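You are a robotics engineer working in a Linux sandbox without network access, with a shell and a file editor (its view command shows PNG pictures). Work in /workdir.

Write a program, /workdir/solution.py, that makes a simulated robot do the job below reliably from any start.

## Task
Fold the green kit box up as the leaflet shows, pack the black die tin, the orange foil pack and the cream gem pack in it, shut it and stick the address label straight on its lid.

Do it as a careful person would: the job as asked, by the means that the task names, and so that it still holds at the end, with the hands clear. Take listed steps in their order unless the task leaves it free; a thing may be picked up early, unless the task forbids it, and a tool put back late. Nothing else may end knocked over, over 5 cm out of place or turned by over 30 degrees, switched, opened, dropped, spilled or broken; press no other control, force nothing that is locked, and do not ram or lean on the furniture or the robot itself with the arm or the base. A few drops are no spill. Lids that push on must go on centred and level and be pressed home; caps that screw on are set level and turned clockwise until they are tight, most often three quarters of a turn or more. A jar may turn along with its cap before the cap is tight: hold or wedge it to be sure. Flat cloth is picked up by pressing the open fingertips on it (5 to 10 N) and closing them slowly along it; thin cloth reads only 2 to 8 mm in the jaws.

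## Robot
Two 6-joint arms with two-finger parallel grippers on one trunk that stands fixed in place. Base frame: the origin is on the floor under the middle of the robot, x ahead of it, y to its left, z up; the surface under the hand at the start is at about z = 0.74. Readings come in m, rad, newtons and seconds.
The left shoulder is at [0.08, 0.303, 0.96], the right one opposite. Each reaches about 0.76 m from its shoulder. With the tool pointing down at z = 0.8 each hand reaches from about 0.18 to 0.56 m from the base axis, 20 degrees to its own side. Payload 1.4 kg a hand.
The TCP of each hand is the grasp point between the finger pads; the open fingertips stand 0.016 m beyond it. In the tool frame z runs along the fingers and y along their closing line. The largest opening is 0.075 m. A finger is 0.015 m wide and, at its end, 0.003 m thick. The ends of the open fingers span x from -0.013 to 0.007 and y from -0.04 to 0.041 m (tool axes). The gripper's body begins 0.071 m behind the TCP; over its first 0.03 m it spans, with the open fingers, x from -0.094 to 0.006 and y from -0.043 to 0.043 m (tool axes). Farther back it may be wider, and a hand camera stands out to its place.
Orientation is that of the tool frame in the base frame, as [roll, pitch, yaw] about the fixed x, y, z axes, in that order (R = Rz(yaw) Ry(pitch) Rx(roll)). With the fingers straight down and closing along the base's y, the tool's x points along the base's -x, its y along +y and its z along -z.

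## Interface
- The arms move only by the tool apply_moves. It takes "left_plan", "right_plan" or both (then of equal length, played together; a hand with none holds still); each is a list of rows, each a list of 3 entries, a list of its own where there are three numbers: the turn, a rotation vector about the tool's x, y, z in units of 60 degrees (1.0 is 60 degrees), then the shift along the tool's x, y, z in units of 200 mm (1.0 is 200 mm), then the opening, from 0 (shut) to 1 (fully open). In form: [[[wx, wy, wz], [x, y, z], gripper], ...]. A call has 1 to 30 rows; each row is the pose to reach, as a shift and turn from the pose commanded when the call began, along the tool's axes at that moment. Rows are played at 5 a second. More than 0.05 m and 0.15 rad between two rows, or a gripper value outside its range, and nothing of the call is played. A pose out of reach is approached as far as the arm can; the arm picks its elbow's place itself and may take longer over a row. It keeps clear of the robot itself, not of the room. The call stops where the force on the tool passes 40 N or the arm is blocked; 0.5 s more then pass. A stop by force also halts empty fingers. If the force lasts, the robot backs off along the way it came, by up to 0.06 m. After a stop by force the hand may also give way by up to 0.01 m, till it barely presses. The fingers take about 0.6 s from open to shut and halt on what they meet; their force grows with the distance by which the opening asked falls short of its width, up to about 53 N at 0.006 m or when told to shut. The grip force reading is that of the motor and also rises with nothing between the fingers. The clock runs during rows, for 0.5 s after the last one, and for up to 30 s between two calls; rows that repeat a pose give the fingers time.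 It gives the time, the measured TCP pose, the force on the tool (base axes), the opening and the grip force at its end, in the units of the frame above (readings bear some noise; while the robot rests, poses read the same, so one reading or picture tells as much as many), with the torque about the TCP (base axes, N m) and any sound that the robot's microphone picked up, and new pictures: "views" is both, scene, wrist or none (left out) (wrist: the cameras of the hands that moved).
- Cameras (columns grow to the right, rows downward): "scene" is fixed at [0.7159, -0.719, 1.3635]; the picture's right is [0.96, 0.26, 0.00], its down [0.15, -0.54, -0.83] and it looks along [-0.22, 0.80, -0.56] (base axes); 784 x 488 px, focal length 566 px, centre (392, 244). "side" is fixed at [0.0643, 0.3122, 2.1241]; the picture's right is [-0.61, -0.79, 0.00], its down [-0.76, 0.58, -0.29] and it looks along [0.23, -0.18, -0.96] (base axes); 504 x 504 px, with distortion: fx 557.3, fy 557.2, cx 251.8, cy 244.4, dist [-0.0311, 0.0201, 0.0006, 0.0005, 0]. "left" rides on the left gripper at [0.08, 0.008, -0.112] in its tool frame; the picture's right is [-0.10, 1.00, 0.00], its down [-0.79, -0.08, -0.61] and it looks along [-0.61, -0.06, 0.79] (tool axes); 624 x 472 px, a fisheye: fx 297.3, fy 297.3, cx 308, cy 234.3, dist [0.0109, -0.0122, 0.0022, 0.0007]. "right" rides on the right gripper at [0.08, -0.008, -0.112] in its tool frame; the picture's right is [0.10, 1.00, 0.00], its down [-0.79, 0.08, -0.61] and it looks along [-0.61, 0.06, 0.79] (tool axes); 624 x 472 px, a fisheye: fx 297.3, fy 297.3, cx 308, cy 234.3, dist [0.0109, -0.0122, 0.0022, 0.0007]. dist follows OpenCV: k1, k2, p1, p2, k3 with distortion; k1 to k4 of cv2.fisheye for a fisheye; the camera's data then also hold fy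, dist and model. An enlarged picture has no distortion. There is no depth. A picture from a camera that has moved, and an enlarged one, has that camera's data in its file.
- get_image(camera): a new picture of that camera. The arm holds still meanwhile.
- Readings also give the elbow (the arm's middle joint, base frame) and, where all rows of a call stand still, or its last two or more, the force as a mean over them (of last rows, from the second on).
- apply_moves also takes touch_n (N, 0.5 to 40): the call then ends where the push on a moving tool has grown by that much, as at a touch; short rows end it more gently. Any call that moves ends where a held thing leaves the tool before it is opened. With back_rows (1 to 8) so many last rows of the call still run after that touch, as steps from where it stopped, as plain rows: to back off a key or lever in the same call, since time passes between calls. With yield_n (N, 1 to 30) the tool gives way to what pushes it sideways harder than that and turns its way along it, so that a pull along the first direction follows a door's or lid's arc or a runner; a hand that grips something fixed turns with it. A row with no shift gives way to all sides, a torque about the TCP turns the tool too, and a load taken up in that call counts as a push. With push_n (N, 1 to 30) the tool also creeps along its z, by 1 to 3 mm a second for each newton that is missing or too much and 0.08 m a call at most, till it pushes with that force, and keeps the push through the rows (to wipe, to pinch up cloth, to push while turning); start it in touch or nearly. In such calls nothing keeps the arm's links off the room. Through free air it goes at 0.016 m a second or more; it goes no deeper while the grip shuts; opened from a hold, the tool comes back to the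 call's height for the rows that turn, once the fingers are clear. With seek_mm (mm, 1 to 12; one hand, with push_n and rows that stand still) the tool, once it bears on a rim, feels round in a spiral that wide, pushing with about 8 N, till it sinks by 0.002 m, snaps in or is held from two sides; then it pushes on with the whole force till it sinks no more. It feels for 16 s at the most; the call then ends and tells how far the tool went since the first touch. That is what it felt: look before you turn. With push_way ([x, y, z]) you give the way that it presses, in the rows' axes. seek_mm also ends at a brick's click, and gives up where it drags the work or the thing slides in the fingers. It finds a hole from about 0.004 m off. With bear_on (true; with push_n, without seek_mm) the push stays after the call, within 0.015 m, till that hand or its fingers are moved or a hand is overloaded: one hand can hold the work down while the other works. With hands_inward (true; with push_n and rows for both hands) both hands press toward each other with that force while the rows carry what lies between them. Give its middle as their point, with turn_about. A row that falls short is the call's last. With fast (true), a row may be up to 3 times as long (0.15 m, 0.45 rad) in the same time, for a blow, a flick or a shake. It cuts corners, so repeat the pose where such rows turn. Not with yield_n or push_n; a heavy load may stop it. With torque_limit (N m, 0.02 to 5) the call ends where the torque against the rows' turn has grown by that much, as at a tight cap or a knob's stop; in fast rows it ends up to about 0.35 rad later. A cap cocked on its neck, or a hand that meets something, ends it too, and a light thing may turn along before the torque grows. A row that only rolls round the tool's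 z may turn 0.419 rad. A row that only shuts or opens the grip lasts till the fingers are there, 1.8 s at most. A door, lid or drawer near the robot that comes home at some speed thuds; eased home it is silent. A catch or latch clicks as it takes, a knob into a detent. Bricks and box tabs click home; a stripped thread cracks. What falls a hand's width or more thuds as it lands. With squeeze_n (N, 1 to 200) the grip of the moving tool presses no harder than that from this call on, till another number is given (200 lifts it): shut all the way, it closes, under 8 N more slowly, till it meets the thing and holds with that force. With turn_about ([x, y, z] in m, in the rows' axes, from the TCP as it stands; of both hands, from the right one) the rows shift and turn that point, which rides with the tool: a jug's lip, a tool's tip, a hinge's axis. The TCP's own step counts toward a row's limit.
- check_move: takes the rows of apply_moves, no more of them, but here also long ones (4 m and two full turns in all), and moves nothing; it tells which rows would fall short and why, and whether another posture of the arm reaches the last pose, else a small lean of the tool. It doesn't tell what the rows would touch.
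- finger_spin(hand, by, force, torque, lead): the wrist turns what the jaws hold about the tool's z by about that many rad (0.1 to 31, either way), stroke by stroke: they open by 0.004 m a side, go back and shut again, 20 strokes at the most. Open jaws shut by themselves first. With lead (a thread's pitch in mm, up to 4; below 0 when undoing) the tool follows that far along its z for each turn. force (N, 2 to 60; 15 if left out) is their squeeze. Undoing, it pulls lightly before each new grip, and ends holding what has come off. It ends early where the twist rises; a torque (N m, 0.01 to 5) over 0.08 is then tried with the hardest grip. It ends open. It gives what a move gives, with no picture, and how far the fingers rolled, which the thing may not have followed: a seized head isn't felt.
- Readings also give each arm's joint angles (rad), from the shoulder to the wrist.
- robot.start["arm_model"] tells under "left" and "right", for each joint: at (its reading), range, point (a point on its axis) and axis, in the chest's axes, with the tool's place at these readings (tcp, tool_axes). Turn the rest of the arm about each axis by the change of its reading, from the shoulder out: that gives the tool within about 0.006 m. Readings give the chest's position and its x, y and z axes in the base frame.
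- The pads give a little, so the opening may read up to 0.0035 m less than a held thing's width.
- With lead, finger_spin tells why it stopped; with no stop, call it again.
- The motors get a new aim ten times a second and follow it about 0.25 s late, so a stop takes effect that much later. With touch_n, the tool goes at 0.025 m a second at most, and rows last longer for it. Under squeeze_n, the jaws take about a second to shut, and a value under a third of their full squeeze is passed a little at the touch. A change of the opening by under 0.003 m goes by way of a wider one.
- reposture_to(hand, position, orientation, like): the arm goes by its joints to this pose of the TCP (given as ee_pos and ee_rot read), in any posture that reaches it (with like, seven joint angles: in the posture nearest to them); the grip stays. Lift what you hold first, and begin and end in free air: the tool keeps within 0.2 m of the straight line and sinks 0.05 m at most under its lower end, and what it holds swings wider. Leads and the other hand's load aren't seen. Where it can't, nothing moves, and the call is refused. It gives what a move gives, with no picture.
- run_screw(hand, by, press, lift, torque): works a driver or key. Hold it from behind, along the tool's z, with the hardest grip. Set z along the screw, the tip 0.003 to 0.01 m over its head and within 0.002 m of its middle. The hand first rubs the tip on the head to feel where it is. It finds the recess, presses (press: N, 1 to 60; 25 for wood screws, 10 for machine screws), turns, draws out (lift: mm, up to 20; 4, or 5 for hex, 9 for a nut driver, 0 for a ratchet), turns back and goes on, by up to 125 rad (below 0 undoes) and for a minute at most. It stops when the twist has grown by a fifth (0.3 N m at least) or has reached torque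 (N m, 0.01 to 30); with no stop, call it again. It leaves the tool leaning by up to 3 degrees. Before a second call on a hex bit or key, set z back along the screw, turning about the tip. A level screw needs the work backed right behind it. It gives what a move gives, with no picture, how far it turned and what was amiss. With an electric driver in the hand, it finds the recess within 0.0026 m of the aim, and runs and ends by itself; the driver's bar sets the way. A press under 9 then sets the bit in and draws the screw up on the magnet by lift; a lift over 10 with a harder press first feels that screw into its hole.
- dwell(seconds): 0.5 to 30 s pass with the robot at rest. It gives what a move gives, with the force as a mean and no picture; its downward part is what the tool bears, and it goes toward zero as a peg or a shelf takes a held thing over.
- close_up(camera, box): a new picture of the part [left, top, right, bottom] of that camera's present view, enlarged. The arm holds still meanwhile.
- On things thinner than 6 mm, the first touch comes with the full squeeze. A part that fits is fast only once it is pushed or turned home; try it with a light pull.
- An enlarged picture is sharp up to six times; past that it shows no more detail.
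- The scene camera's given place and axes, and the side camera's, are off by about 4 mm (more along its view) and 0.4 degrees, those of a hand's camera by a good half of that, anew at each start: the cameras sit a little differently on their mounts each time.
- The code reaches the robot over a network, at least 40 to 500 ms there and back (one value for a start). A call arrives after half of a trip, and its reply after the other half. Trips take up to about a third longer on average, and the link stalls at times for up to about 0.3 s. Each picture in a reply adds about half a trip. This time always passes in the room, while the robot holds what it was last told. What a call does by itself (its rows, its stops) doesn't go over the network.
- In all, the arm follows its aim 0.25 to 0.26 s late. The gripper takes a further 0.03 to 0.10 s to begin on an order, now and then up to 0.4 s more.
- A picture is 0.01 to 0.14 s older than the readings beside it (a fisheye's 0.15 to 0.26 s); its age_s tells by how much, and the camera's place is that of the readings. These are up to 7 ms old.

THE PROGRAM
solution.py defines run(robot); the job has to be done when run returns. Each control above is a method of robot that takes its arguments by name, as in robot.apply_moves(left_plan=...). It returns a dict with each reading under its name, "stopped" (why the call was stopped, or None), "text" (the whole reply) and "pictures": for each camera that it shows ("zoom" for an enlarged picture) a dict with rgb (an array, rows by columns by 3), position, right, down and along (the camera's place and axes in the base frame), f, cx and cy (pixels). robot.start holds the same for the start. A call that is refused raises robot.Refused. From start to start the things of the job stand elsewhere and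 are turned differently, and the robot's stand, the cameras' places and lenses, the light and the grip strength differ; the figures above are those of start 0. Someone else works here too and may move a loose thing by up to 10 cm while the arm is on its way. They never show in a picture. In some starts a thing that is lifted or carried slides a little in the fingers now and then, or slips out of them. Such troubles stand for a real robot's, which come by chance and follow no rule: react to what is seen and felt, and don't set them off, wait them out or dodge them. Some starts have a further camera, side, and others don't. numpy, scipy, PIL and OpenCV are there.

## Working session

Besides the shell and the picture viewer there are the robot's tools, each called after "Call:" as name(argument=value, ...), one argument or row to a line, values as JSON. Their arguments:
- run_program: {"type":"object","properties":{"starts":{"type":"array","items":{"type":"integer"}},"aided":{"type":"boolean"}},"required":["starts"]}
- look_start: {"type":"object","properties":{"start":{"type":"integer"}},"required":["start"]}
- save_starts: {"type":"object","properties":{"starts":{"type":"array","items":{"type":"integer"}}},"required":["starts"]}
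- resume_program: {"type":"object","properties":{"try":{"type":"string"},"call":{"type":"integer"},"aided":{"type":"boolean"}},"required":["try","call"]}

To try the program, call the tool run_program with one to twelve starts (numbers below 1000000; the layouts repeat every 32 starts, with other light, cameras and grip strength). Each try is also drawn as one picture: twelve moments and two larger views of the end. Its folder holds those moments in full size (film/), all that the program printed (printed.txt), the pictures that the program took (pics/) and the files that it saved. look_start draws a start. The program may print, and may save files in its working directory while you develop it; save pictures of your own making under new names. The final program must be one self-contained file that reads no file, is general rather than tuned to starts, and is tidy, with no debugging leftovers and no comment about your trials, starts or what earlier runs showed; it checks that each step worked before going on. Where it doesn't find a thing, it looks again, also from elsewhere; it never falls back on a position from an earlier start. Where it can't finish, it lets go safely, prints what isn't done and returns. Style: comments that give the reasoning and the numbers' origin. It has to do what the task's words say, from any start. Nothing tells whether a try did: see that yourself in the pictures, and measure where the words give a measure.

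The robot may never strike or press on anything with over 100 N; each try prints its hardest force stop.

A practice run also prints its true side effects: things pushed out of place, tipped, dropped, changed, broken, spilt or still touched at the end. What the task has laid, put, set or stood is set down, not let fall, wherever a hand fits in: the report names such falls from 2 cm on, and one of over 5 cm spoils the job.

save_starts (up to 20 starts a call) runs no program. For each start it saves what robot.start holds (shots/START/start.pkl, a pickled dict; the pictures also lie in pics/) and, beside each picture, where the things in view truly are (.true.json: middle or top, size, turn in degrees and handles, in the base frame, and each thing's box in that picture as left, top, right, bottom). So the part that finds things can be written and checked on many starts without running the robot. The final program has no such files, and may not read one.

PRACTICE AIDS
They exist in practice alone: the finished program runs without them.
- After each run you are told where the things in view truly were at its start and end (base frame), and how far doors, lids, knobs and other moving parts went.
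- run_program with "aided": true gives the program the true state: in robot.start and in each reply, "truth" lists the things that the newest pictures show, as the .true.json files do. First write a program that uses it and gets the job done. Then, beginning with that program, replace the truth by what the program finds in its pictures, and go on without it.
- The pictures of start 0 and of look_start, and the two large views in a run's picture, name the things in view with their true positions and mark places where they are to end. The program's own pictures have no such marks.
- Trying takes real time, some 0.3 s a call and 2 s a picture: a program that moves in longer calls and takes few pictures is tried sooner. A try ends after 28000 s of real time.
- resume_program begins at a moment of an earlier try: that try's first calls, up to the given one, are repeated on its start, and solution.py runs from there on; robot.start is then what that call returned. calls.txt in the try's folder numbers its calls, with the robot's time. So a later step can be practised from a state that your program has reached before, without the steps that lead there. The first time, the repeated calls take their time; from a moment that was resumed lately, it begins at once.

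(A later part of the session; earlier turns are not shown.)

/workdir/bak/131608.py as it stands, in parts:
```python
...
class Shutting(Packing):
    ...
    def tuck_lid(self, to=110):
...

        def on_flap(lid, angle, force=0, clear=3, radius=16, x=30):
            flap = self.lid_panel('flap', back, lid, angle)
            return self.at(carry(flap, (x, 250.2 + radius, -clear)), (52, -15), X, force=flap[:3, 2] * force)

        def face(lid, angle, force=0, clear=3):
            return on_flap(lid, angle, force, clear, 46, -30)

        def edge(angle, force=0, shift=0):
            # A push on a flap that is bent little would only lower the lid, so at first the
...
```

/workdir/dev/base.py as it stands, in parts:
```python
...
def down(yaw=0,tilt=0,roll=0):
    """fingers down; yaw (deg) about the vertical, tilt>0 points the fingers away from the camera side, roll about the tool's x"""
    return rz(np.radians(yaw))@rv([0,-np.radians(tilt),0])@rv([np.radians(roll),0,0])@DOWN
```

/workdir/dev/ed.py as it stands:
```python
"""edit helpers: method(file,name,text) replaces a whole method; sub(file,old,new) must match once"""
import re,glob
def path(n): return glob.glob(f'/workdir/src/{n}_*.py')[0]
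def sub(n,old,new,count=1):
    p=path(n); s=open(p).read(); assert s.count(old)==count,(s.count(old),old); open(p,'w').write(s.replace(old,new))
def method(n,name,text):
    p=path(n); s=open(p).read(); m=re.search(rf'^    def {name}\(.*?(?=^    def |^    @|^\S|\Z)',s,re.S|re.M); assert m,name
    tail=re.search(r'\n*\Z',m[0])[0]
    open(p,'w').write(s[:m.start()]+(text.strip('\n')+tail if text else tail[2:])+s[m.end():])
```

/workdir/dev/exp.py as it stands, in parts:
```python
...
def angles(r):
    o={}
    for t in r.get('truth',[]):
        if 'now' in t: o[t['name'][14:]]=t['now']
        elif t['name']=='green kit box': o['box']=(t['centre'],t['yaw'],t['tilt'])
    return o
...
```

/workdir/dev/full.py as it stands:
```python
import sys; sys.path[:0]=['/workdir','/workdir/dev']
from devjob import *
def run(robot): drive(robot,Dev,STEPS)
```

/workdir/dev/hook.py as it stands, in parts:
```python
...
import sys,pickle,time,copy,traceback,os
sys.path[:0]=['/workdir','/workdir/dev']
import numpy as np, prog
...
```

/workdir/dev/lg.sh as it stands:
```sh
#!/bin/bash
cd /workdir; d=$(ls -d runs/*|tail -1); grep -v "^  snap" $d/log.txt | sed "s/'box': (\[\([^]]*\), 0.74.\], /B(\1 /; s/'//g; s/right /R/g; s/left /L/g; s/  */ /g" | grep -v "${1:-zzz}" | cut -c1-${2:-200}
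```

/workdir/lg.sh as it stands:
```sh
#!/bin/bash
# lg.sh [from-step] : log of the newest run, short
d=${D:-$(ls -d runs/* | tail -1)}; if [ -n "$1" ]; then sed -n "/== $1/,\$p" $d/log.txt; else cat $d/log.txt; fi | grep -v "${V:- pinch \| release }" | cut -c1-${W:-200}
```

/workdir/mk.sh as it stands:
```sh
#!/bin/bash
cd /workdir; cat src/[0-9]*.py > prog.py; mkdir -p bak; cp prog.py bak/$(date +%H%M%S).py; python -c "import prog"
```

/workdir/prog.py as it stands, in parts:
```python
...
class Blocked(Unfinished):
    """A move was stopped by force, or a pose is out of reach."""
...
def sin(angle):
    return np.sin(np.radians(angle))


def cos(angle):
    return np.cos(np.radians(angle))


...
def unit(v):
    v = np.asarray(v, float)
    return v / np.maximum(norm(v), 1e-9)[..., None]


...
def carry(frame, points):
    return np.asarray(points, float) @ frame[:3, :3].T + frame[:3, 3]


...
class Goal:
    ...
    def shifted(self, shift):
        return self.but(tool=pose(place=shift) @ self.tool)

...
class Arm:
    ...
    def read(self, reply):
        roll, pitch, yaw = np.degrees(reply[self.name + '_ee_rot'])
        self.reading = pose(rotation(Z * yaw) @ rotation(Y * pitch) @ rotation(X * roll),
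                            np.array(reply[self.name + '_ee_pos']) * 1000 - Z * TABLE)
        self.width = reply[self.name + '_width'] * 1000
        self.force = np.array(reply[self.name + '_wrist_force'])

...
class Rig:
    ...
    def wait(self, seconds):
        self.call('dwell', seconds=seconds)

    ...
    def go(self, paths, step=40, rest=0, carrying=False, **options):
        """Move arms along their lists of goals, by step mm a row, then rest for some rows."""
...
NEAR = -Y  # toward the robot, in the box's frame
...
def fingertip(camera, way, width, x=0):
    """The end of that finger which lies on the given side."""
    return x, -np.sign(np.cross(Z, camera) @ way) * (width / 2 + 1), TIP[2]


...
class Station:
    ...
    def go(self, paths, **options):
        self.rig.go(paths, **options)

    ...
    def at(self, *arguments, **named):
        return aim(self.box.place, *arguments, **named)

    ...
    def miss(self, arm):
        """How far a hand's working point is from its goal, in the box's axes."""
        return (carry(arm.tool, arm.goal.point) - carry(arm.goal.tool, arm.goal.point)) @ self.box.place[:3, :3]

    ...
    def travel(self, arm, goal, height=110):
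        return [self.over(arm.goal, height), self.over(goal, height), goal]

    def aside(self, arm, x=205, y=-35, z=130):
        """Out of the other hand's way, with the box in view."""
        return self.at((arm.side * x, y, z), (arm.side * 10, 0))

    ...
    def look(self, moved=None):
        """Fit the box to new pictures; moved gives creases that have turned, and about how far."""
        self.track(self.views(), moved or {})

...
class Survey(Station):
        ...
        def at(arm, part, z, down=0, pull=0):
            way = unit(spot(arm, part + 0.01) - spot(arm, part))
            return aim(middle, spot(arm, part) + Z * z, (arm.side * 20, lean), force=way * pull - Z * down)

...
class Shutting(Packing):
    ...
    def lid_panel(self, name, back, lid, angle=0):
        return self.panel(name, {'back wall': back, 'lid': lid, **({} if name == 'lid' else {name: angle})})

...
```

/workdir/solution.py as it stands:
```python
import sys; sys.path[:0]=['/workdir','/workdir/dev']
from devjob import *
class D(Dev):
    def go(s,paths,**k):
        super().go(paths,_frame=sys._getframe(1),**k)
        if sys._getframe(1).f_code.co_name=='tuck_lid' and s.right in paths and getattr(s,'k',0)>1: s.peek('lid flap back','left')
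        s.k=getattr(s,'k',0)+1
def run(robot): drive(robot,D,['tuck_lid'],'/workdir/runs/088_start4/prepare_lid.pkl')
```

Call:
resume_program(
  try="088_start4",
  call=452,
  aided=true,
)

```text
start 4: the program ran to its end; ended at 739 s after 28 calls; force stops 0; side effects: none; picture: runs/094_start4/film.png
truly, at the start (base frame, m): green kit box middle [0.495, -0.141, 0.741], turned 95.0 degrees; black die tin middle [0.392, 0.43, 0.757], turned 28.0 degrees; green kit box inside top [0.491, -0.141, 0.743], turned 95.0 degrees; orange foil pack middle [0.432, 0.344, 0.758], turned 25.0 degrees; cream gem pack middle [0.469, 0.262, 0.757], turned 21.0 degrees; address label middle [0.384, -0.495, 0.815], turned -75.0 degrees; green kit box lid middle [0.305, -0.156, 0.741], turned to 0.0 degrees (shut 90.0, open 0.0); green kit box tuck flap middle [0.215, -0.164, 0.741], turned to -0.0 degrees (shut 90.0, open 0.0); kit goods board middle [0.432, 0.344, 0.744], turned 25.0 degrees; green kit box back wall middle [0.399, -0.149, 0.741], turned to -0.0 degrees (shut 90.0, open 0.0); green kit box right lid wing middle [0.296, -0.044, 0.741], turned to 0.0 degrees (shut 90.0, open 0.0); green kit box left lid wing middle [0.314, -0.269, 0.741], turned to 0.0 degrees (shut 90.0, open 0.0); green kit box right inner wall middle [0.478, 0.066, 0.741], turned to 0.0 degrees (shut 90.0, open 0.0); green kit box right back ear middle [0.391, -0.027, 0.741], turned to 0.0 degrees (shut 90.0, open 0.0); green kit box left back ear middle [0.41, -0.271, 0.741], turned to 0.0 degrees (shut 90.0, open 0.0); green kit box right wall top middle [0.481, 0.029, 0.741], turned to 0.0 degrees (shut 90.0, open 0.0)
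truly, at the end (base frame, m): green kit box middle [0.381, -0.037, 0.741], turned -78.0 degrees; black die tin middle [0.364, -0.061, 0.751], turned -77.0 degrees; green kit box inside top [0.385, -0.037, 0.743], turned -78.0 degrees; orange foil pack middle [0.421, -0.047, 0.752], turned -78.0 degrees; cream gem pack middle [0.355, 0.012, 0.751], turned -168.0 degrees; address label middle [0.384, -0.495, 0.815], turned -75.0 degrees; green kit box right lid wing middle [0.398, -0.123, 0.827], turned to 90.3 degrees (shut 90.0, open 0.0); green kit box right wall top middle [0.4, -0.131, 0.811], turned to 88.7 degrees (shut 90.0, open 0.0); green kit box left lid wing middle [0.362, 0.048, 0.827], turned to 88.3 degrees (shut 90.0, open 0.0); green kit box left wall top middle [0.361, 0.056, 0.811], turned to 88.2 degrees (shut 90.0, open 0.0); green kit box right front ear middle [0.366, -0.138, 0.775], turned to 89.5 degrees (shut 90.0, open 0.0); green kit box right outer wall middle [0.401, -0.134, 0.776], turned to 89.6 degrees (shut 90.0, open 0.0); green kit box right inner wall middle [0.399, -0.127, 0.777], turned to 90.7 degrees (shut 90.0, open 0.0); green kit box left outer wall middle [0.36, 0.059, 0.776], turned to 89.6 degrees (shut 90.0, open 0.0); green kit box tuck flap middle [0.32, -0.05, 0.878], turned to 47.3 degrees (shut 90.0, open 0.0); green kit box lid middle [0.396, -0.034, 0.847], turned to 53.8 degrees (shut 90.0, open 0.0)
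truly, parts that move: green kit box lid turns from 90 (shut) to 0 (open) degrees: 0 at the start, -0.9 to 86.9 on the way, 53.8 at the end; green kit box tuck flap turns from 90 (shut) to 0 (open) degrees: -0 at the start, -0 to 106 on the way, 47.3 at the end; green kit box back wall turns from 90 (shut) to 0 (open) degrees: -0 at the start, -0 to 89.5 on the way, 88.7 at the end; green kit box right lid wing turns from 90 (shut) to 0 (open) degrees: 0 at the start, 0 to 90.5 on the way, 90.3 at the end; green kit box left lid wing turns from 90 (shut) to 0 (open) degrees: 0 at the start, 0 to 93.1 on the way, 88.3 at the end; green kit box right inner wall turns from 90 (shut) to 0 (open) degrees: 0 at the start, 0 to 90.7 on the way, 90.7 at the end; green kit box right back ear turns from 90 (shut) to 0 (open) degrees: 0 at the start, 0 to 89.5 on the way, 89.5 at the end; green kit box left back ear turns from 90 (shut) to 0 (open) degrees: 0 at the start, 0 to 90.1 on the way, 89.5 at the end
```

```bash
cd /workdir; ./lg.sh | tail -n +6
```

```text
  . 458 tuck_lid R (-15,-95,137) e(0.1,0.6,2.4) r0 F(1,1,2) w0.0
   peek lid 46 back 90 Lbackear 90 flap 54 (386,-29,-90)
  . 460 tuck_lid R (-15,-43,94) e(4.8,-5.7,-4.7) r2 F(4,-8,4) w0.0
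   peek lid 53 back 86 Lbackear 90 flap 103 (393,-31,-87)
  . 462 tuck_lid R (-15,-43,94) e(5.5,-4.3,-4.7) r2 F(3,-8,2) w0.0
   peek lid 53 back 86 Lbackear 90 flap 103 (393,-31,-87)
  . 464 tuck_lid R (-15,-43,94) e(6.5,-2.2,-5.1) r2 F(-0,-5,2) w0.0
   peek lid 53 back 86 Lbackear 90 flap 104 (394,-31,-86)
  . 466 tuck_lid R (-15,-45,74) e(5.8,8.3,1.5) r3 F(7,-8,11) w0.0 L (-93,26,72) e(1.1,6.1,-1.6) r2 F(-3,0,12) w66.6
   peek lid 61 back 84 Lbackear 90 flap 105 (402,-31,-83)
  . 468 tuck_lid R (-15,-49,69) e(2.2,12,5.5) r3 F(3,-2,6) w0.0 L (-93,26,72) e(2.1,27,-2) r7 F(-6,4,11) w66.9
   peek lid 62 back 84 Lbackear 90 flap 106 (404,-30,-83)
  . 470 tuck_lid R (200,-80,140) e(-0.7,-0.3,0.1) r0 F(1,-3,0) w0.0
   peek lid 56 back 86 Lbackear 90 flap 60 (391,-41,-82)
  . 472 tuck_lid L (-93,26,72) e(9.4,17,-2.8) r4 F(-3,1,12) w66.0
  . 473 tuck_lid L (-93,26,72) e(11,14,-2.1) r4 F(-5,0,17) w66.0
  . 475 tuck_lid L (-93,26,142) e(-0.6,-0,-2.6) r0 F(1,1,-2) w66.3
 look 480 0.57 830 (379,-40,-79) err (-0.8,2.5,-2.2) back 89/89 lid 53/54 flap 51/47 Rfrontear 83/90 Rwalltop 93/89 Lwalltop 93/88
== tuck_lid call 480 t 739
```

```bash
cd /workdir; cat > /tmp/e.py <<'E'
import sys; sys.path.insert(0,'/workdir/dev')
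from ed import *
method(7,'tuck_lid','''
    def tuck_lid(self, to=106):
        """Lower the lid, and push its flap in behind the front wall on the way.

        The box slides at 3 N, so the left hand's outer fingertip presses on the side wall. Its
        inner one keeps the lid from springing up, and at last rolls it down.
        """
        arm, holder, back, gap = self.right, self.left, 84.4, 74

        def top(lid, force=26, z=0):
            slope = 180 - back - lid
            rise = 57.7 * sin(slope) / cos(slope) + 1.5 / cos(slope) - 1.9  # of the lid, 58 mm from its crease
            return self.at((along, 16, 72 + z), (-np.degrees(np.arcsin(rise / gap)), -8), NEAR, gap,
                           fingertip(NEAR, -X, gap, 2), -Z * force)

        def on_flap(lid, angle, force=0, clear=3, radius=16, x=30, drag=0):
            flap = self.lid_panel('flap', back, lid, angle)
            return self.at(carry(flap, (x, 250.2 + radius, -clear)), (52, -15), X,
                           force=flap[:3, :3] @ (0, -drag, force))

        def face(lid, angle, force=0, clear=3, drag=0):
            return on_flap(lid, angle, force, clear, 44, -40, drag)

        def edge(angle, force=0, shift=0):
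            # A push on the face of a flap that is bent little would only lower the lid, so at
            # first the finger's back pushes its edge toward the lid's crease.
            spot = carry(self.lid_panel('flap', back, 56, angle), (-30, 312, 0))
            return self.at(spot + shift, (52, np.interp(angle, (45, 80), (10, -5))), X, 0,
                           (0, 4.4 * fingertip(X, Y, 0)[1], 3), unit((-30, 68, 70) - spot) * force)

        rest, along = np.clip(self.angles['flap'], 35, 70), -93
        start = min(self.angles['lid'] + self.angles['back wall'] - back - 3, 55)
        self.go({arm: self.travel(arm, on_flap(start, rest, 0, 20), 240)})
        self.go({arm: [on_flap(start, rest)] + [on_flap(lid, rest, 2.5) for lid in np.linspace(start, 59, 7)[1:]]})
        self.go({holder: self.travel(holder, top(57, 0, 20), 150)})
        for _ in range(3):  # the wall's top is 7 mm wide, and a push in free air would swing the tip off it
            self.go({holder: [top(57, 0, 3), top(57, 0, -2)]}, step=6, rest=1)
            self.go({holder: [top(57, 10), top(57, 18), top(57)]})
            off = self.miss(holder)
            if off[2] > -8:
                break
            self.go({holder: [top(57, 0, 20)]})
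            along += 3 if off[0] < -6 else -3
        else:
            raise Blocked('the left hand finds no hold on the side wall')
        self.go({arm: [on_flap(57, rest, 0, 20), edge(rest, 0, (0, -15, 35)), edge(rest, 0, -Y * 15)]})
        self.go({arm: [edge(angle, 2.2 * (angle - rest) / (82 - rest)) for angle in np.linspace(rest, 82, 5)]}, step=15)
        self.go({arm: [face(57, 84, 3, drag=3.5)]}, step=10, rest=1)
        self.go({arm: [face(57, 95, 4.5), face(58, to, 5.5)]}, step=10, rest=1)
        self.go({arm: [face(63, to, 5.5), face(68, to, 5.5), face(72, to - 3, 5)], holder: [top(63), top(68), top(72)]})
        self.go({arm: [face(70, 100, 0, 20), face(66, 100, 0, 30).shifted(Z * 20), self.aside(arm, 200, -80, 140)]})
        for part in ((80, 88), (94, 98)):
            self.go({holder: [top(lid) for lid in part]})
        self.rig.wait(5)
        self.go({holder: [top(96, 0, 5), top(96, 0, 70)]})
        self.rest({'lid': 96, 'flap': 84})
''')
E
python /tmp/e.py; ./mk.sh
```

```text
(no output)
```

Call:
resume_program(
  try="088_start4",
  call=452,
  aided=true,
)

```text
start 4: the program ran to its end; ended at 739 s after 26 calls; force stops 0; side effects: none; picture: runs/095_start4/film.png
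truly, at the start (base frame, m): green kit box middle [0.495, -0.141, 0.741], turned 95.0 degrees; black die tin middle [0.392, 0.43, 0.757], turned 28.0 degrees; green kit box inside top [0.491, -0.141, 0.743], turned 95.0 degrees; orange foil pack middle [0.432, 0.344, 0.758], turned 25.0 degrees; cream gem pack middle [0.469, 0.262, 0.757], turned 21.0 degrees; address label middle [0.384, -0.495, 0.815], turned -75.0 degrees; green kit box lid middle [0.305, -0.156, 0.741], turned to 0.0 degrees (shut 90.0, open 0.0); green kit box tuck flap middle [0.215, -0.164, 0.741], turned to -0.0 degrees (shut 90.0, open 0.0); kit goods board middle [0.432, 0.344, 0.744], turned 25.0 degrees; green kit box back wall middle [0.399, -0.149, 0.741], turned to -0.0 degrees (shut 90.0, open 0.0); green kit box right lid wing middle [0.296, -0.044, 0.741], turned to 0.0 degrees (shut 90.0, open 0.0); green kit box left lid wing middle [0.314, -0.269, 0.741], turned to 0.0 degrees (shut 90.0, open 0.0); green kit box right inner wall middle [0.478, 0.066, 0.741], turned to 0.0 degrees (shut 90.0, open 0.0); green kit box right back ear middle [0.391, -0.027, 0.741], turned to 0.0 degrees (shut 90.0, open 0.0); green kit box left back ear middle [0.41, -0.271, 0.741], turned to 0.0 degrees (shut 90.0, open 0.0); green kit box right wall top middle [0.481, 0.029, 0.741], turned to 0.0 degrees (shut 90.0, open 0.0)
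truly, at the end (base frame, m): green kit box middle [0.392, -0.034, 0.741], turned -83.0 degrees; black die tin middle [0.373, -0.054, 0.751], turned -82.0 degrees; green kit box inside top [0.396, -0.034, 0.743], turned -83.0 degrees; orange foil pack middle [0.43, -0.047, 0.752], turned -84.0 degrees; cream gem pack middle [0.371, 0.018, 0.751], turned -173.0 degrees; address label middle [0.384, -0.495, 0.815], turned -75.0 degrees; green kit box right lid wing middle [0.398, -0.121, 0.824], turned to 90.4 degrees (shut 90.0, open 0.0); green kit box right wall top middle [0.403, -0.129, 0.811], turned to 88.9 degrees (shut 90.0, open 0.0); green kit box left lid wing middle [0.378, 0.053, 0.824], turned to 88.4 degrees (shut 90.0, open 0.0); green kit box left wall top middle [0.381, 0.061, 0.811], turned to 88.8 degrees (shut 90.0, open 0.0); green kit box right outer wall middle [0.404, -0.132, 0.776], turned to 89.6 degrees (shut 90.0, open 0.0); green kit box left outer wall middle [0.38, 0.064, 0.776], turned to 89.6 degrees (shut 90.0, open 0.0); green kit box right inner wall middle [0.403, -0.125, 0.777], turned to 90.5 degrees (shut 90.0, open 0.0); green kit box tuck flap middle [0.324, -0.042, 0.875], turned to 41.8 degrees (shut 90.0, open 0.0); green kit box lid middle [0.403, -0.033, 0.845], turned to 54.0 degrees (shut 90.0, open 0.0); green kit box front wall middle [0.331, -0.041, 0.776], turned to 90.8 degrees (shut 90.0, open 0.0)
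truly, parts that move: green kit box lid turns from 90 (shut) to 0 (open) degrees: 0 at the start, -0.9 to 87 on the way, 54 at the end; green kit box tuck flap turns from 90 (shut) to 0 (open) degrees: -0 at the start, -0 to 97.3 on the way, 41.8 at the end; green kit box back wall turns from 90 (shut) to 0 (open) degrees: -0 at the start, -0 to 91.1 on the way, 91.1 at the end; green kit box right lid wing turns from 90 (shut) to 0 (open) degrees: 0 at the start, 0 to 90.5 on the way, 90.4 at the end; green kit box left lid wing turns from 90 (shut) to 0 (open) degrees: 0 at the start, 0 to 89.1 on the way, 88.4 at the end; green kit box right inner wall turns from 90 (shut) to 0 (open) degrees: 0 at the start, 0 to 90.5 on the way, 90.5 at the end; green kit box right back ear turns from 90 (shut) to 0 (open) degrees: 0 at the start, 0 to 89.5 on the way, 89.5 at the end; green kit box left back ear turns from 90 (shut) to 0 (open) degrees: 0 at the start, 0 to 90 on the way, 89.6 at the end
```

```bash
cd /workdir; ./lg.sh | tail -n +3
```

```text
  . 455 tuck_lid L (-93,16,92) e(-0.9,0.8,1) r1 F(-1,-2,2) w74.1
  . 456 tuck_lid L (-93,16,70) e(-0.6,0.2,2.6) r0 F(-1,0,4) w74.1
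  . 457 tuck_lid L (-93,16,72) e(-2.6,-0.7,-3.9) r1 F(-1,-1,21) w72.9
  . 458 tuck_lid R (-30,-98,130) e(0.6,0.8,1.3) r0 F(1,-0,3) w0.0
   peek lid 48 back 90 Lbackear 90 flap 54 (387,-29,-90)
  . 460 tuck_lid R (-30,-71,106) e(1.7,-2.9,-0.8) r1 F(0,-2,2) w0.0
   peek lid 48 back 90 Lbackear 90 flap 86 (387,-29,-90)
  . 462 tuck_lid R (-40,-59,117) e(4.6,-14,-9.2) r4 F(-3,-3,-4) w0.0
   peek lid 45 back 89 Lbackear 90 flap 81 (388,-30,-89)
  . 464 tuck_lid R (-40,-47,104) e(6.7,-13,-9.7) r4 F(-2,-8,-2) w0.0
   peek lid 45 back 89 Lbackear 90 flap 97 (389,-31,-89)
  . 466 tuck_lid R (-40,-54,76) e(10,-9.3,-10) r4 F(2,-7,3) w0.0 L (-93,16,72) e(4,4.9,-2.5) r2 F(-4,-0,16) w74.4
   peek lid 59 back 89 Lbackear 90 flap 96 (393,-33,-87)
  . 468 tuck_lid R (200,-80,140) e(0.1,-0,0.1) r0 F(-0,-3,-1) w0.0
   peek lid 58 back 91 Lbackear 90 flap 44 (396,-36,-85)
  . 470 tuck_lid L (-93,16,72) e(7.2,6.5,-2.9) r2 F(-2,-0,21) w74.1
  . 471 tuck_lid L (-93,16,72) e(8.5,5.9,-2.5) r3 F(-6,-0,23) w73.8
  . 473 tuck_lid L (-93,16,142) e(0.3,-0,-1.1) r0 F(-1,-2,-2) w74.1
 look 478 0.59 810 (390,-37,-84) err (-1.0,2.7,-2.4) back 91/91 lid 53/54 flap 45/42 Rwalltop 93/89 Lwalltop 93/89
== tuck_lid call 478 t 738
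```

```bash
cd /workdir; cat > /tmp/e.py <<'E'
import sys; sys.path.insert(0,'/workdir/dev')
from ed import *
p=path(7); s=open(p).read()
a=s.index("        def on_flap(lid"); b=s.index("        rest, along =")
s=s[:a]+'''        def on_flap(lid, angle, force=0, clear=3, radius=16, x=30):
            flap = self.lid_panel('flap', back, lid, angle)
            return self.at(carry(flap, (x, 250.2 + radius, -clear)), (52, -15), X, force=flap[:3, 2] * force)

        def face(lid, angle, force=0, clear=3):
            return on_flap(lid, angle, force, clear, 43, -35)

'''+s[b:]
a=s.index("        self.go({arm: [on_flap(57, rest, 0, 20), edge"); b=s.index("        for part in ((80, 88)")
s=s[:a]+'''        self.go({arm: [on_flap(55, rest, 0, 26), face(55, rest, 0, 26)]})
        force = 5.5
        self.go({arm: [face(55, angle, force * (angle - rest) / (to - rest)) for angle in np.linspace(rest, to, 7)]},
                step=15, rest=1)
        for _ in range(2):  # the flap clears the front wall from 98 degrees on
            lag = self.miss(holder)[1] - self.miss(arm)[1]
            if lag > 4:
                force += min(lag, 7) / 3.5
                self.go({arm: [face(56, to, force)]}, rest=1)
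        self.go({arm: [face(62, to, force), face(67, to, force), face(71, to - 3, force - 0.5)],
                 holder: [top(64), top(70), top(75)]})
        self.go({arm: [face(70, 100, 0, 20), face(66, 100, 0, 30).shifted(Z * 20), self.aside(arm, 200, -80, 140)]})
        self.look({'lid': 70, 'flap': 97})
'''+s[b:]
s=s.replace("to=106","to=110")
open(p,'w').write(s)
E
python /tmp/e.py; ./mk.sh
```

```text
(no output)
```

Call:
resume_program(
  try="088_start4",
  call=452,
  aided=true,
)

```text
start 4: the program ran to its end; ended at 738 s after 26 calls; force stops 0; side effects: none; picture: runs/096_start4/film.png
truly, at the start (base frame, m): green kit box middle [0.495, -0.141, 0.741], turned 95.0 degrees; black die tin middle [0.392, 0.43, 0.757], turned 28.0 degrees; green kit box inside top [0.491, -0.141, 0.743], turned 95.0 degrees; orange foil pack middle [0.432, 0.344, 0.758], turned 25.0 degrees; cream gem pack middle [0.469, 0.262, 0.757], turned 21.0 degrees; address label middle [0.384, -0.495, 0.815], turned -75.0 degrees; green kit box lid middle [0.305, -0.156, 0.741], turned to 0.0 degrees (shut 90.0, open 0.0); green kit box tuck flap middle [0.215, -0.164, 0.741], turned to -0.0 degrees (shut 90.0, open 0.0); kit goods board middle [0.432, 0.344, 0.744], turned 25.0 degrees; green kit box back wall middle [0.399, -0.149, 0.741], turned to -0.0 degrees (shut 90.0, open 0.0); green kit box right lid wing middle [0.296, -0.044, 0.741], turned to 0.0 degrees (shut 90.0, open 0.0); green kit box left lid wing middle [0.314, -0.269, 0.741], turned to 0.0 degrees (shut 90.0, open 0.0); green kit box right inner wall middle [0.478, 0.066, 0.741], turned to 0.0 degrees (shut 90.0, open 0.0); green kit box right back ear middle [0.391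, -0.027, 0.741], turned to 0.0 degrees (shut 90.0, open 0.0); green kit box left back ear middle [0.41, -0.271, 0.741], turned to 0.0 degrees (shut 90.0, open 0.0); green kit box right wall top middle [0.481, 0.029, 0.741], turned to 0.0 degrees (shut 90.0, open 0.0)
truly, at the end (base frame, m): green kit box middle [0.388, -0.03, 0.741], turned -89.0 degrees; address label middle [0.384, -0.495, 0.815], turned -75.0 degrees; green kit box right wall top middle [0.39, -0.125, 0.811], turned to 89.0 degrees (shut 90.0, open 0.0); green kit box left wall top middle [0.386, 0.065, 0.811], turned to 88.7 degrees (shut 90.0, open 0.0); green kit box right outer wall middle [0.391, -0.129, 0.776], turned to 89.6 degrees (shut 90.0, open 0.0); green kit box left outer wall middle [0.386, 0.068, 0.776], turned to 89.6 degrees (shut 90.0, open 0.0); green kit box right inner wall middle [0.39, -0.122, 0.777], turned to 90.4 degrees (shut 90.0, open 0.0); green kit box right lid wing middle [0.399, -0.117, 0.782], turned to 90.4 degrees (shut 90.0, open 0.0); green kit box left inner wall middle [0.386, 0.061, 0.777], turned to 90.7 degrees (shut 90.0, open 0.0); green kit box left lid wing middle [0.395, 0.057, 0.782], turned to 89.2 degrees (shut 90.0, open 0.0); green kit box lid middle [0.397, -0.03, 0.808], turned to 97.8 degrees (shut 90.0, open 0.0); green kit box tuck flap middle [0.334, -0.031, 0.775], turned to 81.2 degrees (shut 90.0, open 0.0); green kit box front wall middle [0.327, -0.031, 0.776], turned to 90.4 degrees (shut 90.0, open 0.0); kit goods board middle [0.429, 0.352, 0.744], turned 24.0 degrees; green kit box back wall middle [0.453, -0.029, 0.776], turned to 84.4 degrees (shut 90.0, open 0.0); label feeder middle [0.421, -0.486, 0.777], turned -75.0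 degrees
truly, parts that move: green kit box lid turns from 90 (shut) to 0 (open) degrees: 0 at the start, -0.9 to 97.8 on the way, 97.8 at the end; green kit box tuck flap turns from 90 (shut) to 0 (open) degrees: -0 at the start, -0 to 113.4 on the way, 81.2 at the end; green kit box back wall turns from 90 (shut) to 0 (open) degrees: -0 at the start, -0 to 89.4 on the way, 84.4 at the end; green kit box right lid wing turns from 90 (shut) to 0 (open) degrees: 0 at the start, 0 to 90.5 on the way, 90.4 at the end; green kit box left lid wing turns from 90 (shut) to 0 (open) degrees: 0 at the start, 0 to 89.2 on the way, 89.2 at the end; green kit box right inner wall turns from 90 (shut) to 0 (open) degrees: 0 at the start, 0 to 90.4 on the way, 90.4 at the end; green kit box right back ear turns from 90 (shut) to 0 (open) degrees: 0 at the start, 0 to 89.5 on the way, 89.5 at the end; green kit box left back ear turns from 90 (shut) to 0 (open) degrees: 0 at the start, 0 to 90 on the way, 89.6 at the end
```

```bash
cd /workdir; ./lg.sh | tail -n +5
```

```text
  . 457 tuck_lid L (-93,16,72) e(-3,-0.7,-4.3) r1 F(-1,1,22) w72.9
  . 458 tuck_lid R (-35,-72,162) e(1.8,-1.2,-0.6) r1 F(2,-3,1) w0.0
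   peek lid 48 back 89 Lbackear 90 flap 54 (387,-29,-90)
  . 460 tuck_lid R (-35,-42,109) e(0.7,2.5,1.1) r1 F(1,-5,2) w0.0
   peek lid 54 back 86 Lbackear 90 flap 113 (387,-29,-90)
  . 462 tuck_lid R (-35,-51,78) e(2.3,-1,-1.5) r1 F(1,-4,3) w0.0 L (-93,16,72) e(-0.3,-0.6,-2.9) r1 F(-2,-2,20) w73.8
   peek lid 74 back 84 Lbackear 90 flap 101 (388,-30,-89)
  . 464 tuck_lid R (200,-80,140) e(-0.5,0.3,1) r0 F(-0,-3,-1) w0.0
   peek lid 74 back 84 Lbackear 90 flap 98 (388,-30,-89)
 look 469 0.56 694 (386,-32,-90) err (-0.5,1.9,-2.5) lid 74/74 flap 104/98 Rwalltop 94/89 Lfrontear 83/90 Lwalltop 93/89 Lwing 91/89
  . 470 tuck_lid L (-93,16,72) e(0.9,0.3,-2.9) r1 F(-2,-2,21) w74.1
  . 471 tuck_lid L (-93,16,72) e(1.8,0.2,-3) r1 F(-3,-1,21) w74.1
  . 473 tuck_lid L (-93,16,142) e(-1.4,0.9,-1.1) r1 F(-1,-1,-1) w74.1
 look 478 0.69 989 (386,-32,-90) err (-0.5,2.4,-1.7) lid 97/98 flap 78/81 Rwalltop 94/89 Lwalltop 93/89
== tuck_lid call 478 t 737
```

```bash
cd /workdir; cat > /tmp/e.py <<'E'
import sys; sys.path.insert(0,'/workdir/dev')
from ed import *
sub(7,'''        self.look({'lid': 70, 'flap': 97})
''','''        self.look({'lid': 70, 'flap': 97})
        if self.angles['flap'] < 72:  # it lies on the wall; pressing on would spoil both creases
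            self.go({holder: [top(60, 10), top(57, 0, 5), top(57, 0, 70)]})
            raise Blocked('the flap has missed the box')
''')
sub(7,"        force = 5.5\n","        force = 5.2\n")
E
python /tmp/e.py; ./mk.sh; cp dev/full.py solution.py; sed -n '/def tuck_lid/,$p' src/7_shut.py
```

```text
    def tuck_lid(self, to=110):
        """Lower the lid, and push its flap in behind the front wall on the way.

        The box slides at 3 N, so the left hand's outer fingertip presses on the side wall. Its
        inner one keeps the lid from springing up, and at last rolls it down.
        """
        arm, holder, back, gap = self.right, self.left, 84.4, 74

        def top(lid, force=26, z=0):
            slope = 180 - back - lid
            rise = 57.7 * sin(slope) / cos(slope) + 1.5 / cos(slope) - 1.9  # of the lid, 58 mm from its crease
            return self.at((along, 16, 72 + z), (-np.degrees(np.arcsin(rise / gap)), -8), NEAR, gap,
                           fingertip(NEAR, -X, gap, 2), -Z * force)

        def on_flap(lid, angle, force=0, clear=3, radius=16, x=30):
            flap = self.lid_panel('flap', back, lid, angle)
            return self.at(carry(flap, (x, 250.2 + radius, -clear)), (52, -15), X, force=flap[:3, 2] * force)

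        def face(lid, angle, force=0, clear=3):
            return on_flap(lid, angle, force, clear, 43, -35)

        rest, along = np.clip(self.angles['flap'], 35, 70), -93
        start = min(self.angles['lid'] + self.angles['back wall'] - back - 3, 55)
        self.go({arm: self.travel(arm, on_flap(start, rest, 0, 20), 240)})
        self.go({arm: [on_flap(start, rest)] + [on_flap(lid, rest, 2.5) for lid in np.linspace(start, 59, 7)[1:]]})
        self.go({holder: self.travel(holder, top(57, 0, 20), 150)})
        for _ in range(3):  # the wall's top is 7 mm wide, and a push in free air would swing the tip off it
            self.go({holder: [top(57, 0, 3), top(57, 0, -2)]}, step=6, rest=1)
            self.go({holder: [top(57, 10), top(57, 18), top(57)]})
            off = self.miss(holder)
            if off[2] > -8:
                break
            self.go({holder: [top(57, 0, 20)]})
            along += 3 if off[0] < -6 else -3
        else:
            raise Blocked('the left hand finds no hold on the side wall')
        self.go({arm: [on_flap(55, rest, 0, 26), face(55, rest, 0, 26)]})
        force = 5.2
        self.go({arm: [face(55, angle, force * (angle - rest) / (to - rest)) for angle in np.linspace(rest, to, 7)]},
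                step=15, rest=1)
        for _ in range(2):  # the flap clears the front wall from 98 degrees on
            lag = self.miss(holder)[1] - self.miss(arm)[1]
            if lag > 4:
                force += min(lag, 7) / 3.5
                self.go({arm: [face(56, to, force)]}, rest=1)
        self.go({arm: [face(62, to, force), face(67, to, force), face(71, to - 3, force - 0.5)],
                 holder: [top(64), top(70), top(75)]})
        self.go({arm: [face(70, 100, 0, 20), face(66, 100, 0, 30).shifted(Z * 20), self.aside(arm, 200, -80, 140)]})
        self.look({'lid': 70, 'flap': 97})
        if self.angles['flap'] < 72:  # it lies on the wall; pressing on would spoil both creases
            self.go({holder: [top(60, 10), top(57, 0, 5), top(57, 0, 70)]})
            raise Blocked('the flap has missed the box')
        for part in ((80, 88), (94, 98)):
            self.go({holder: [top(lid) for lid in part]})
        self.rig.wait(5)
        self.go({holder: [top(96, 0, 5), top(96, 0, 70)]})
        self.rest({'lid': 96, 'flap': 84})
```

Call:
run_program(
  starts=[1,2,6,7,35,5,9,13,15,16,8,10],
  aided=true,
)

```text
start 1: the program ran to its end; ended at 506 s after 330 calls; force stops 0; side effects: none; picture: runs/097_start1/film.png
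truly, at the start (base frame, m): green kit box middle [0.524, 0.028, 0.741], turned 134.0 degrees; black die tin middle [0.514, 0.44, 0.757], turned -100.0 degrees; green kit box inside top [0.521, 0.025, 0.743], turned 134.0 degrees; orange foil pack middle [0.422, 0.463, 0.758], turned -104.0 degrees; cream gem pack middle [0.335, 0.485, 0.757], turned -108.0 degrees; address label middle [0.41, -0.299, 0.815], turned -96.0 degrees; label feeder middle [0.448, -0.304, 0.777], turned -96.0 degrees; green kit box tuck flap middle [0.321, -0.166, 0.741], turned to -0.0 degrees (shut 90.0, open 0.0); kit goods board middle [0.422, 0.463, 0.744], turned -104.0 degrees; green kit box left lid wing middle [0.464, -0.185, 0.741], turned to 0.0 degrees (shut 90.0, open 0.0); green kit box lid middle [0.386, -0.104, 0.741], turned to 0.0 degrees (shut 90.0, open 0.0); green kit box left back ear middle [0.54, -0.126, 0.741], turned to 0.0 degrees (shut 90.0, open 0.0); green kit box right lid wing middle [0.308, -0.022, 0.741], turned to 0.0 degrees (shut 90.0, open 0.0); green kit box back wall middle [0.454, -0.038, 0.741], turned to -0.0 degrees (shut 90.0, open 0.0); green kit box right inner wall middle [0.38, 0.178, 0.741], turned to 0.0 degrees (shut 90.0, open 0.0)
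truly, at the end (base frame, m): green kit box middle [0.313, 0.33, 0.783], turned -120.0 degrees; black die tin middle [0.517, 0.445, 0.757], turned -100.0 degrees; green kit box inside top [0.317, 0.328, 0.782], turned -120.0 degrees; orange foil pack middle [0.426, 0.52, 0.758], turned -101.0 degrees; cream gem pack middle [0.335, 0.487, 0.757], turned -107.0 degrees; address label middle [0.41, -0.299, 0.815], turned -96.0 degrees; green kit box left front ear middle [0.352, 0.427, 0.848], turned to 65.3 degrees (shut 90.0, open 0.0); green kit box left inner wall middle [0.425, 0.502, 0.804], turned to 16.1 degrees (shut 90.0, open 0.0); green kit box left wall top middle [0.401, 0.476, 0.793], turned to 1.2 degrees (shut 90.0, open 0.0); green kit box right inner wall middle [0.217, 0.147, 0.787], turned to 19.0 degrees (shut 90.0, open 0.0); green kit box left outer wall middle [0.381, 0.444, 0.79], turned to 2.8 degrees (shut 90.0, open 0.0); green kit box right wall top middle [0.228, 0.182, 0.779], turned to 0.9 degrees (shut 90.0, open 0.0); kit goods board middle [0.423, 0.465, 0.744], turned -104.0 degrees; green kit box right front ear middle [0.252, 0.251, 0.84], turned to 85.3 degrees (shut 90.0, open 0.0); green kit box right outer wall middle [0.247, 0.215, 0.779], turned to 1.6 degrees (shut 90.0, open 0.0); green kit box left back ear middle [0.434, 0.372, 0.778], turned to 85.0 degrees (shut 90.0, open 0.0)
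truly, parts that move: green kit box tuck flap turns from 90 (shut) to 0 (open) degrees: -0 at the start, -0 to -0 on the way, 0 at the end; green kit box left lid wing turns from 90 (shut) to 0 (open) degrees: 0 at the start, 0 to 0.4 on the way, 0.3 at the end; green kit box lid turns from 90 (shut) to 0 (open) degrees: 0 at the start, -0.7 to 0.3 on the way, 0.3 at the end; green kit box left back ear turns from 90 (shut) to 0 (open) degrees: 0 at the start, 0 to 153.1 on the way, 85 at the end; green kit box right lid wing turns from 90 (shut) to 0 (open) degrees: 0 at the start, 0 to 0.5 on the way, 0.4 at the end; green kit box back wall turns from 90 (shut) to 0 (open) degrees: -0 at the start, -0.1 to 84.3 on the way, 67.5 at the end; green kit box right inner wall turns from 90 (shut) to 0 (open) degrees: 0 at the start, 0 to 46.1 on the way, 19 at the end; green kit box right wall top turns from 90 (shut) to 0 (open) degrees: 0 at the start, -0.9 to 2 on the way, 0.9 at the end

start 2: the program ran to its end; ended at 733 s after 494 calls; force stops 1, the hardest at 40 N; side effects: none; picture: runs/097_start2/film.png
truly, at the start (base frame, m): green kit box middle [0.405, -0.104, 0.741], turned -62.0 degrees; black die tin middle [0.471, 0.256, 0.757], turned -145.0 degrees; green kit box inside top [0.408, -0.102, 0.743], turned -62.0 degrees; orange foil pack middle [0.421, 0.337, 0.758], turned -148.0 degrees; cream gem pack middle [0.374, 0.414, 0.757], turned -152.0 degrees; address label middle [0.477, -0.446, 0.815], turned -55.0 degrees; green kit box front wall middle [0.32, -0.149, 0.741], turned to 0.0 degrees (shut 90.0, open 0.0); green kit box left front ear middle [0.263, -0.041, 0.741], turned to -0.0 degrees (shut 90.0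, open 0.0); green kit box right front ear middle [0.379, -0.257, 0.741], turned to -0.0 degrees (shut 90.0, open 0.0); green kit box left inner wall middle [0.306, 0.079, 0.741], turned to 0.0 degrees (shut 90.0, open 0.0); green kit box left outer wall middle [0.342, 0.013, 0.741], turned to 0.0 degrees (shut 90.0, open 0.0); green kit box left wall top middle [0.324, 0.046, 0.741], turned to 0.0 degrees (shut 90.0, open 0.0); green kit box right outer wall middle [0.468, -0.221, 0.741], turned to 0.0 degrees (shut 90.0, open 0.0); green kit box back wall middle [0.489, -0.058, 0.741], turned to -0.0 degrees (shut 90.0, open 0.0); green kit box left back ear middle [0.43, 0.049, 0.741], turned to 0.0 degrees (shut 90.0, open 0.0); green kit box right wall top middle [0.486, -0.254, 0.741], turned to 0.0 degrees (shut 90.0, open 0.0)
truly, at the end (base frame, m): green kit box middle [0.378, -0.035, 0.741], turned -90.0 degrees; black die tin middle [0.356, -0.06, 0.751], turned 92.0 degrees; green kit box inside top [0.382, -0.035, 0.743], turned -90.0 degrees; orange foil pack middle [0.415, -0.055, 0.752], turned 90.0 degrees; cream gem pack middle [0.364, 0.018, 0.751], turned 0.0 degrees; address label middle [0.385, -0.035, 0.81], turned 0.0 degrees; green kit box right wall top middle [0.378, -0.13, 0.811], turned to 89.5 degrees (shut 90.0, open 0.0); green kit box left wall top middle [0.377, 0.06, 0.811], turned to 88.7 degrees (shut 90.0, open 0.0); green kit box right front ear middle [0.344, -0.13, 0.775], turned to 89.5 degrees (shut 90.0, open 0.0); green kit box left front ear middle [0.344, 0.06, 0.775], turned to 89.5 degrees (shut 90.0, open 0.0); green kit box right outer wall middle [0.378, -0.133, 0.776], turned to 89.6 degrees (shut 90.0, open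 0.0); green kit box left outer wall middle [0.377, 0.064, 0.776], turned to 89.6 degrees (shut 90.0, open 0.0); green kit box right inner wall middle [0.378, -0.126, 0.777], turned to 89.9 degrees (shut 90.0, open 0.0); green kit box left inner wall middle [0.377, 0.057, 0.777], turned to 90.7 degrees (shut 90.0, open 0.0); green kit box right lid wing middle [0.387, -0.122, 0.782], turned to 90.0 degrees (shut 90.0, open 0.0); green kit box left lid wing middle [0.386, 0.053, 0.782], turned to 89.2 degrees (shut 90.0, open 0.0)
truly, parts that move: green kit box front wall turns from 90 (shut) to 0 (open) degrees: 0 at the start, 0 to 152.8 on the way, 90.3 at the end; green kit box left front ear turns from 90 (shut) to 0 (open) degrees: -0 at the start, -50.7 to 166.7 on the way, 89.5 at the end; green kit box right front ear turns from 90 (shut) to 0 (open) degrees: -0 at the start, -50.7 to 167.3 on the way, 89.5 at the end; green kit box left inner wall turns from 90 (shut) to 0 (open) degrees: 0 at the start, 0 to 137.5 on the way, 90.7 at the end; green kit box left outer wall turns from 90 (shut) to 0 (open) degrees: 0 at the start, -0.1 to 90.4 on the way, 89.6 at the end; green kit box left wall top turns from 90 (shut) to 0 (open) degrees: 0 at the start, -1.1 to 90.1 on the way, 88.7 at the end; green kit box right outer wall turns from 90 (shut) to 0 (open) degrees: 0 at the start, -0.1 to 90.4 on the way, 89.6 at the end; green kit box back wall turns from 90 (shut) to 0 (open) degrees: -0 at the start, -0.2 to 88.8 on the way, 84.3 at the end

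start 6: the program ran to its end; ended at 838 s after 518 calls; force stops 0; side effects: none; picture: runs/097_start6/film.png
truly, at the start (base frame, m): green kit box middle [0.487, -0.039, 0.741], turned 73.0 degrees; black die tin middle [0.462, 0.328, 0.757], turned -108.0 degrees; green kit box inside top [0.483, -0.038, 0.743], turned 73.0 degrees; orange foil pack middle [0.374, 0.364, 0.758], turned -112.0 degrees; cream gem pack middle [0.291, 0.398, 0.757], turned -116.0 degrees; address label middle [0.337, -0.424, 0.815], turned -112.0 degrees; label feeder middle [0.372, -0.438, 0.777], turned -112.0 degrees; green kit box right lid wing middle [0.338, 0.126, 0.741], turned to 0.0 degrees (shut 90.0, open 0.0); green kit box tuck flap middle [0.218, 0.045, 0.741], turned to -0.0 degrees (shut 90.0, open 0.0); green kit box lid middle [0.305, 0.018, 0.741], turned to 0.0 degrees (shut 90.0, open 0.0); green kit box right back ear middle [0.433, 0.106, 0.741], turned to 0.0 degrees (shut 90.0, open 0.0); kit goods board middle [0.374, 0.364, 0.744], turned -112.0 degrees; green kit box back wall middle [0.395, -0.01, 0.741], turned to -0.0 degrees (shut 90.0, open 0.0); green kit box left inner wall middle [0.425, -0.238, 0.741], turned to 0.0 degrees (shut 90.0, open 0.0); green kit box right outer wall middle [0.526, 0.088, 0.741], turned to 0.0 degrees (shut 90.0, open 0.0); green kit box right wall top middle [0.537, 0.124, 0.741], turned to 0.0 degrees (shut 90.0, open 0.0)
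truly, at the end (base frame, m): green kit box middle [0.391, -0.012, 0.741], turned -89.0 degrees; black die tin middle [0.368, -0.038, 0.751], turned 93.0 degrees; green kit box inside top [0.395, -0.012, 0.743], turned -89.0 degrees; orange foil pack middle [0.431, -0.032, 0.752], turned 88.0 degrees; cream gem pack middle [0.374, 0.038, 0.751], turned -178.0 degrees; address label middle [0.4, -0.01, 0.81], turned 1.0 degrees; green kit box left wall top middle [0.389, 0.083, 0.811], turned to 89.4 degrees (shut 90.0, open 0.0); green kit box right wall top middle [0.393, -0.107, 0.811], turned to 89.7 degrees (shut 90.0, open 0.0); green kit box left outer wall middle [0.388, 0.087, 0.776], turned to 89.6 degrees (shut 90.0, open 0.0); green kit box left front ear middle [0.355, 0.082, 0.774], turned to 89.6 degrees (shut 90.0, open 0.0); green kit box right front ear middle [0.36, -0.108, 0.774], turned to 89.6 degrees (shut 90.0, open 0.0); green kit box right outer wall middle [0.394, -0.11, 0.776], turned to 89.6 degrees (shut 90.0, open 0.0); green kit box left inner wall middle [0.389, 0.08, 0.777], turned to 90.0 degrees (shut 90.0, open 0.0); green kit box left lid wing middle [0.398, 0.076, 0.782], turned to 89.2 degrees (shut 90.0, open 0.0); green kit box right inner wall middle [0.393, -0.103, 0.777], turned to 89.8 degrees (shut 90.0, open 0.0); green kit box right lid wing middle [0.402, -0.099, 0.782], turned to 89.2 degrees (shut 90.0, open 0.0)
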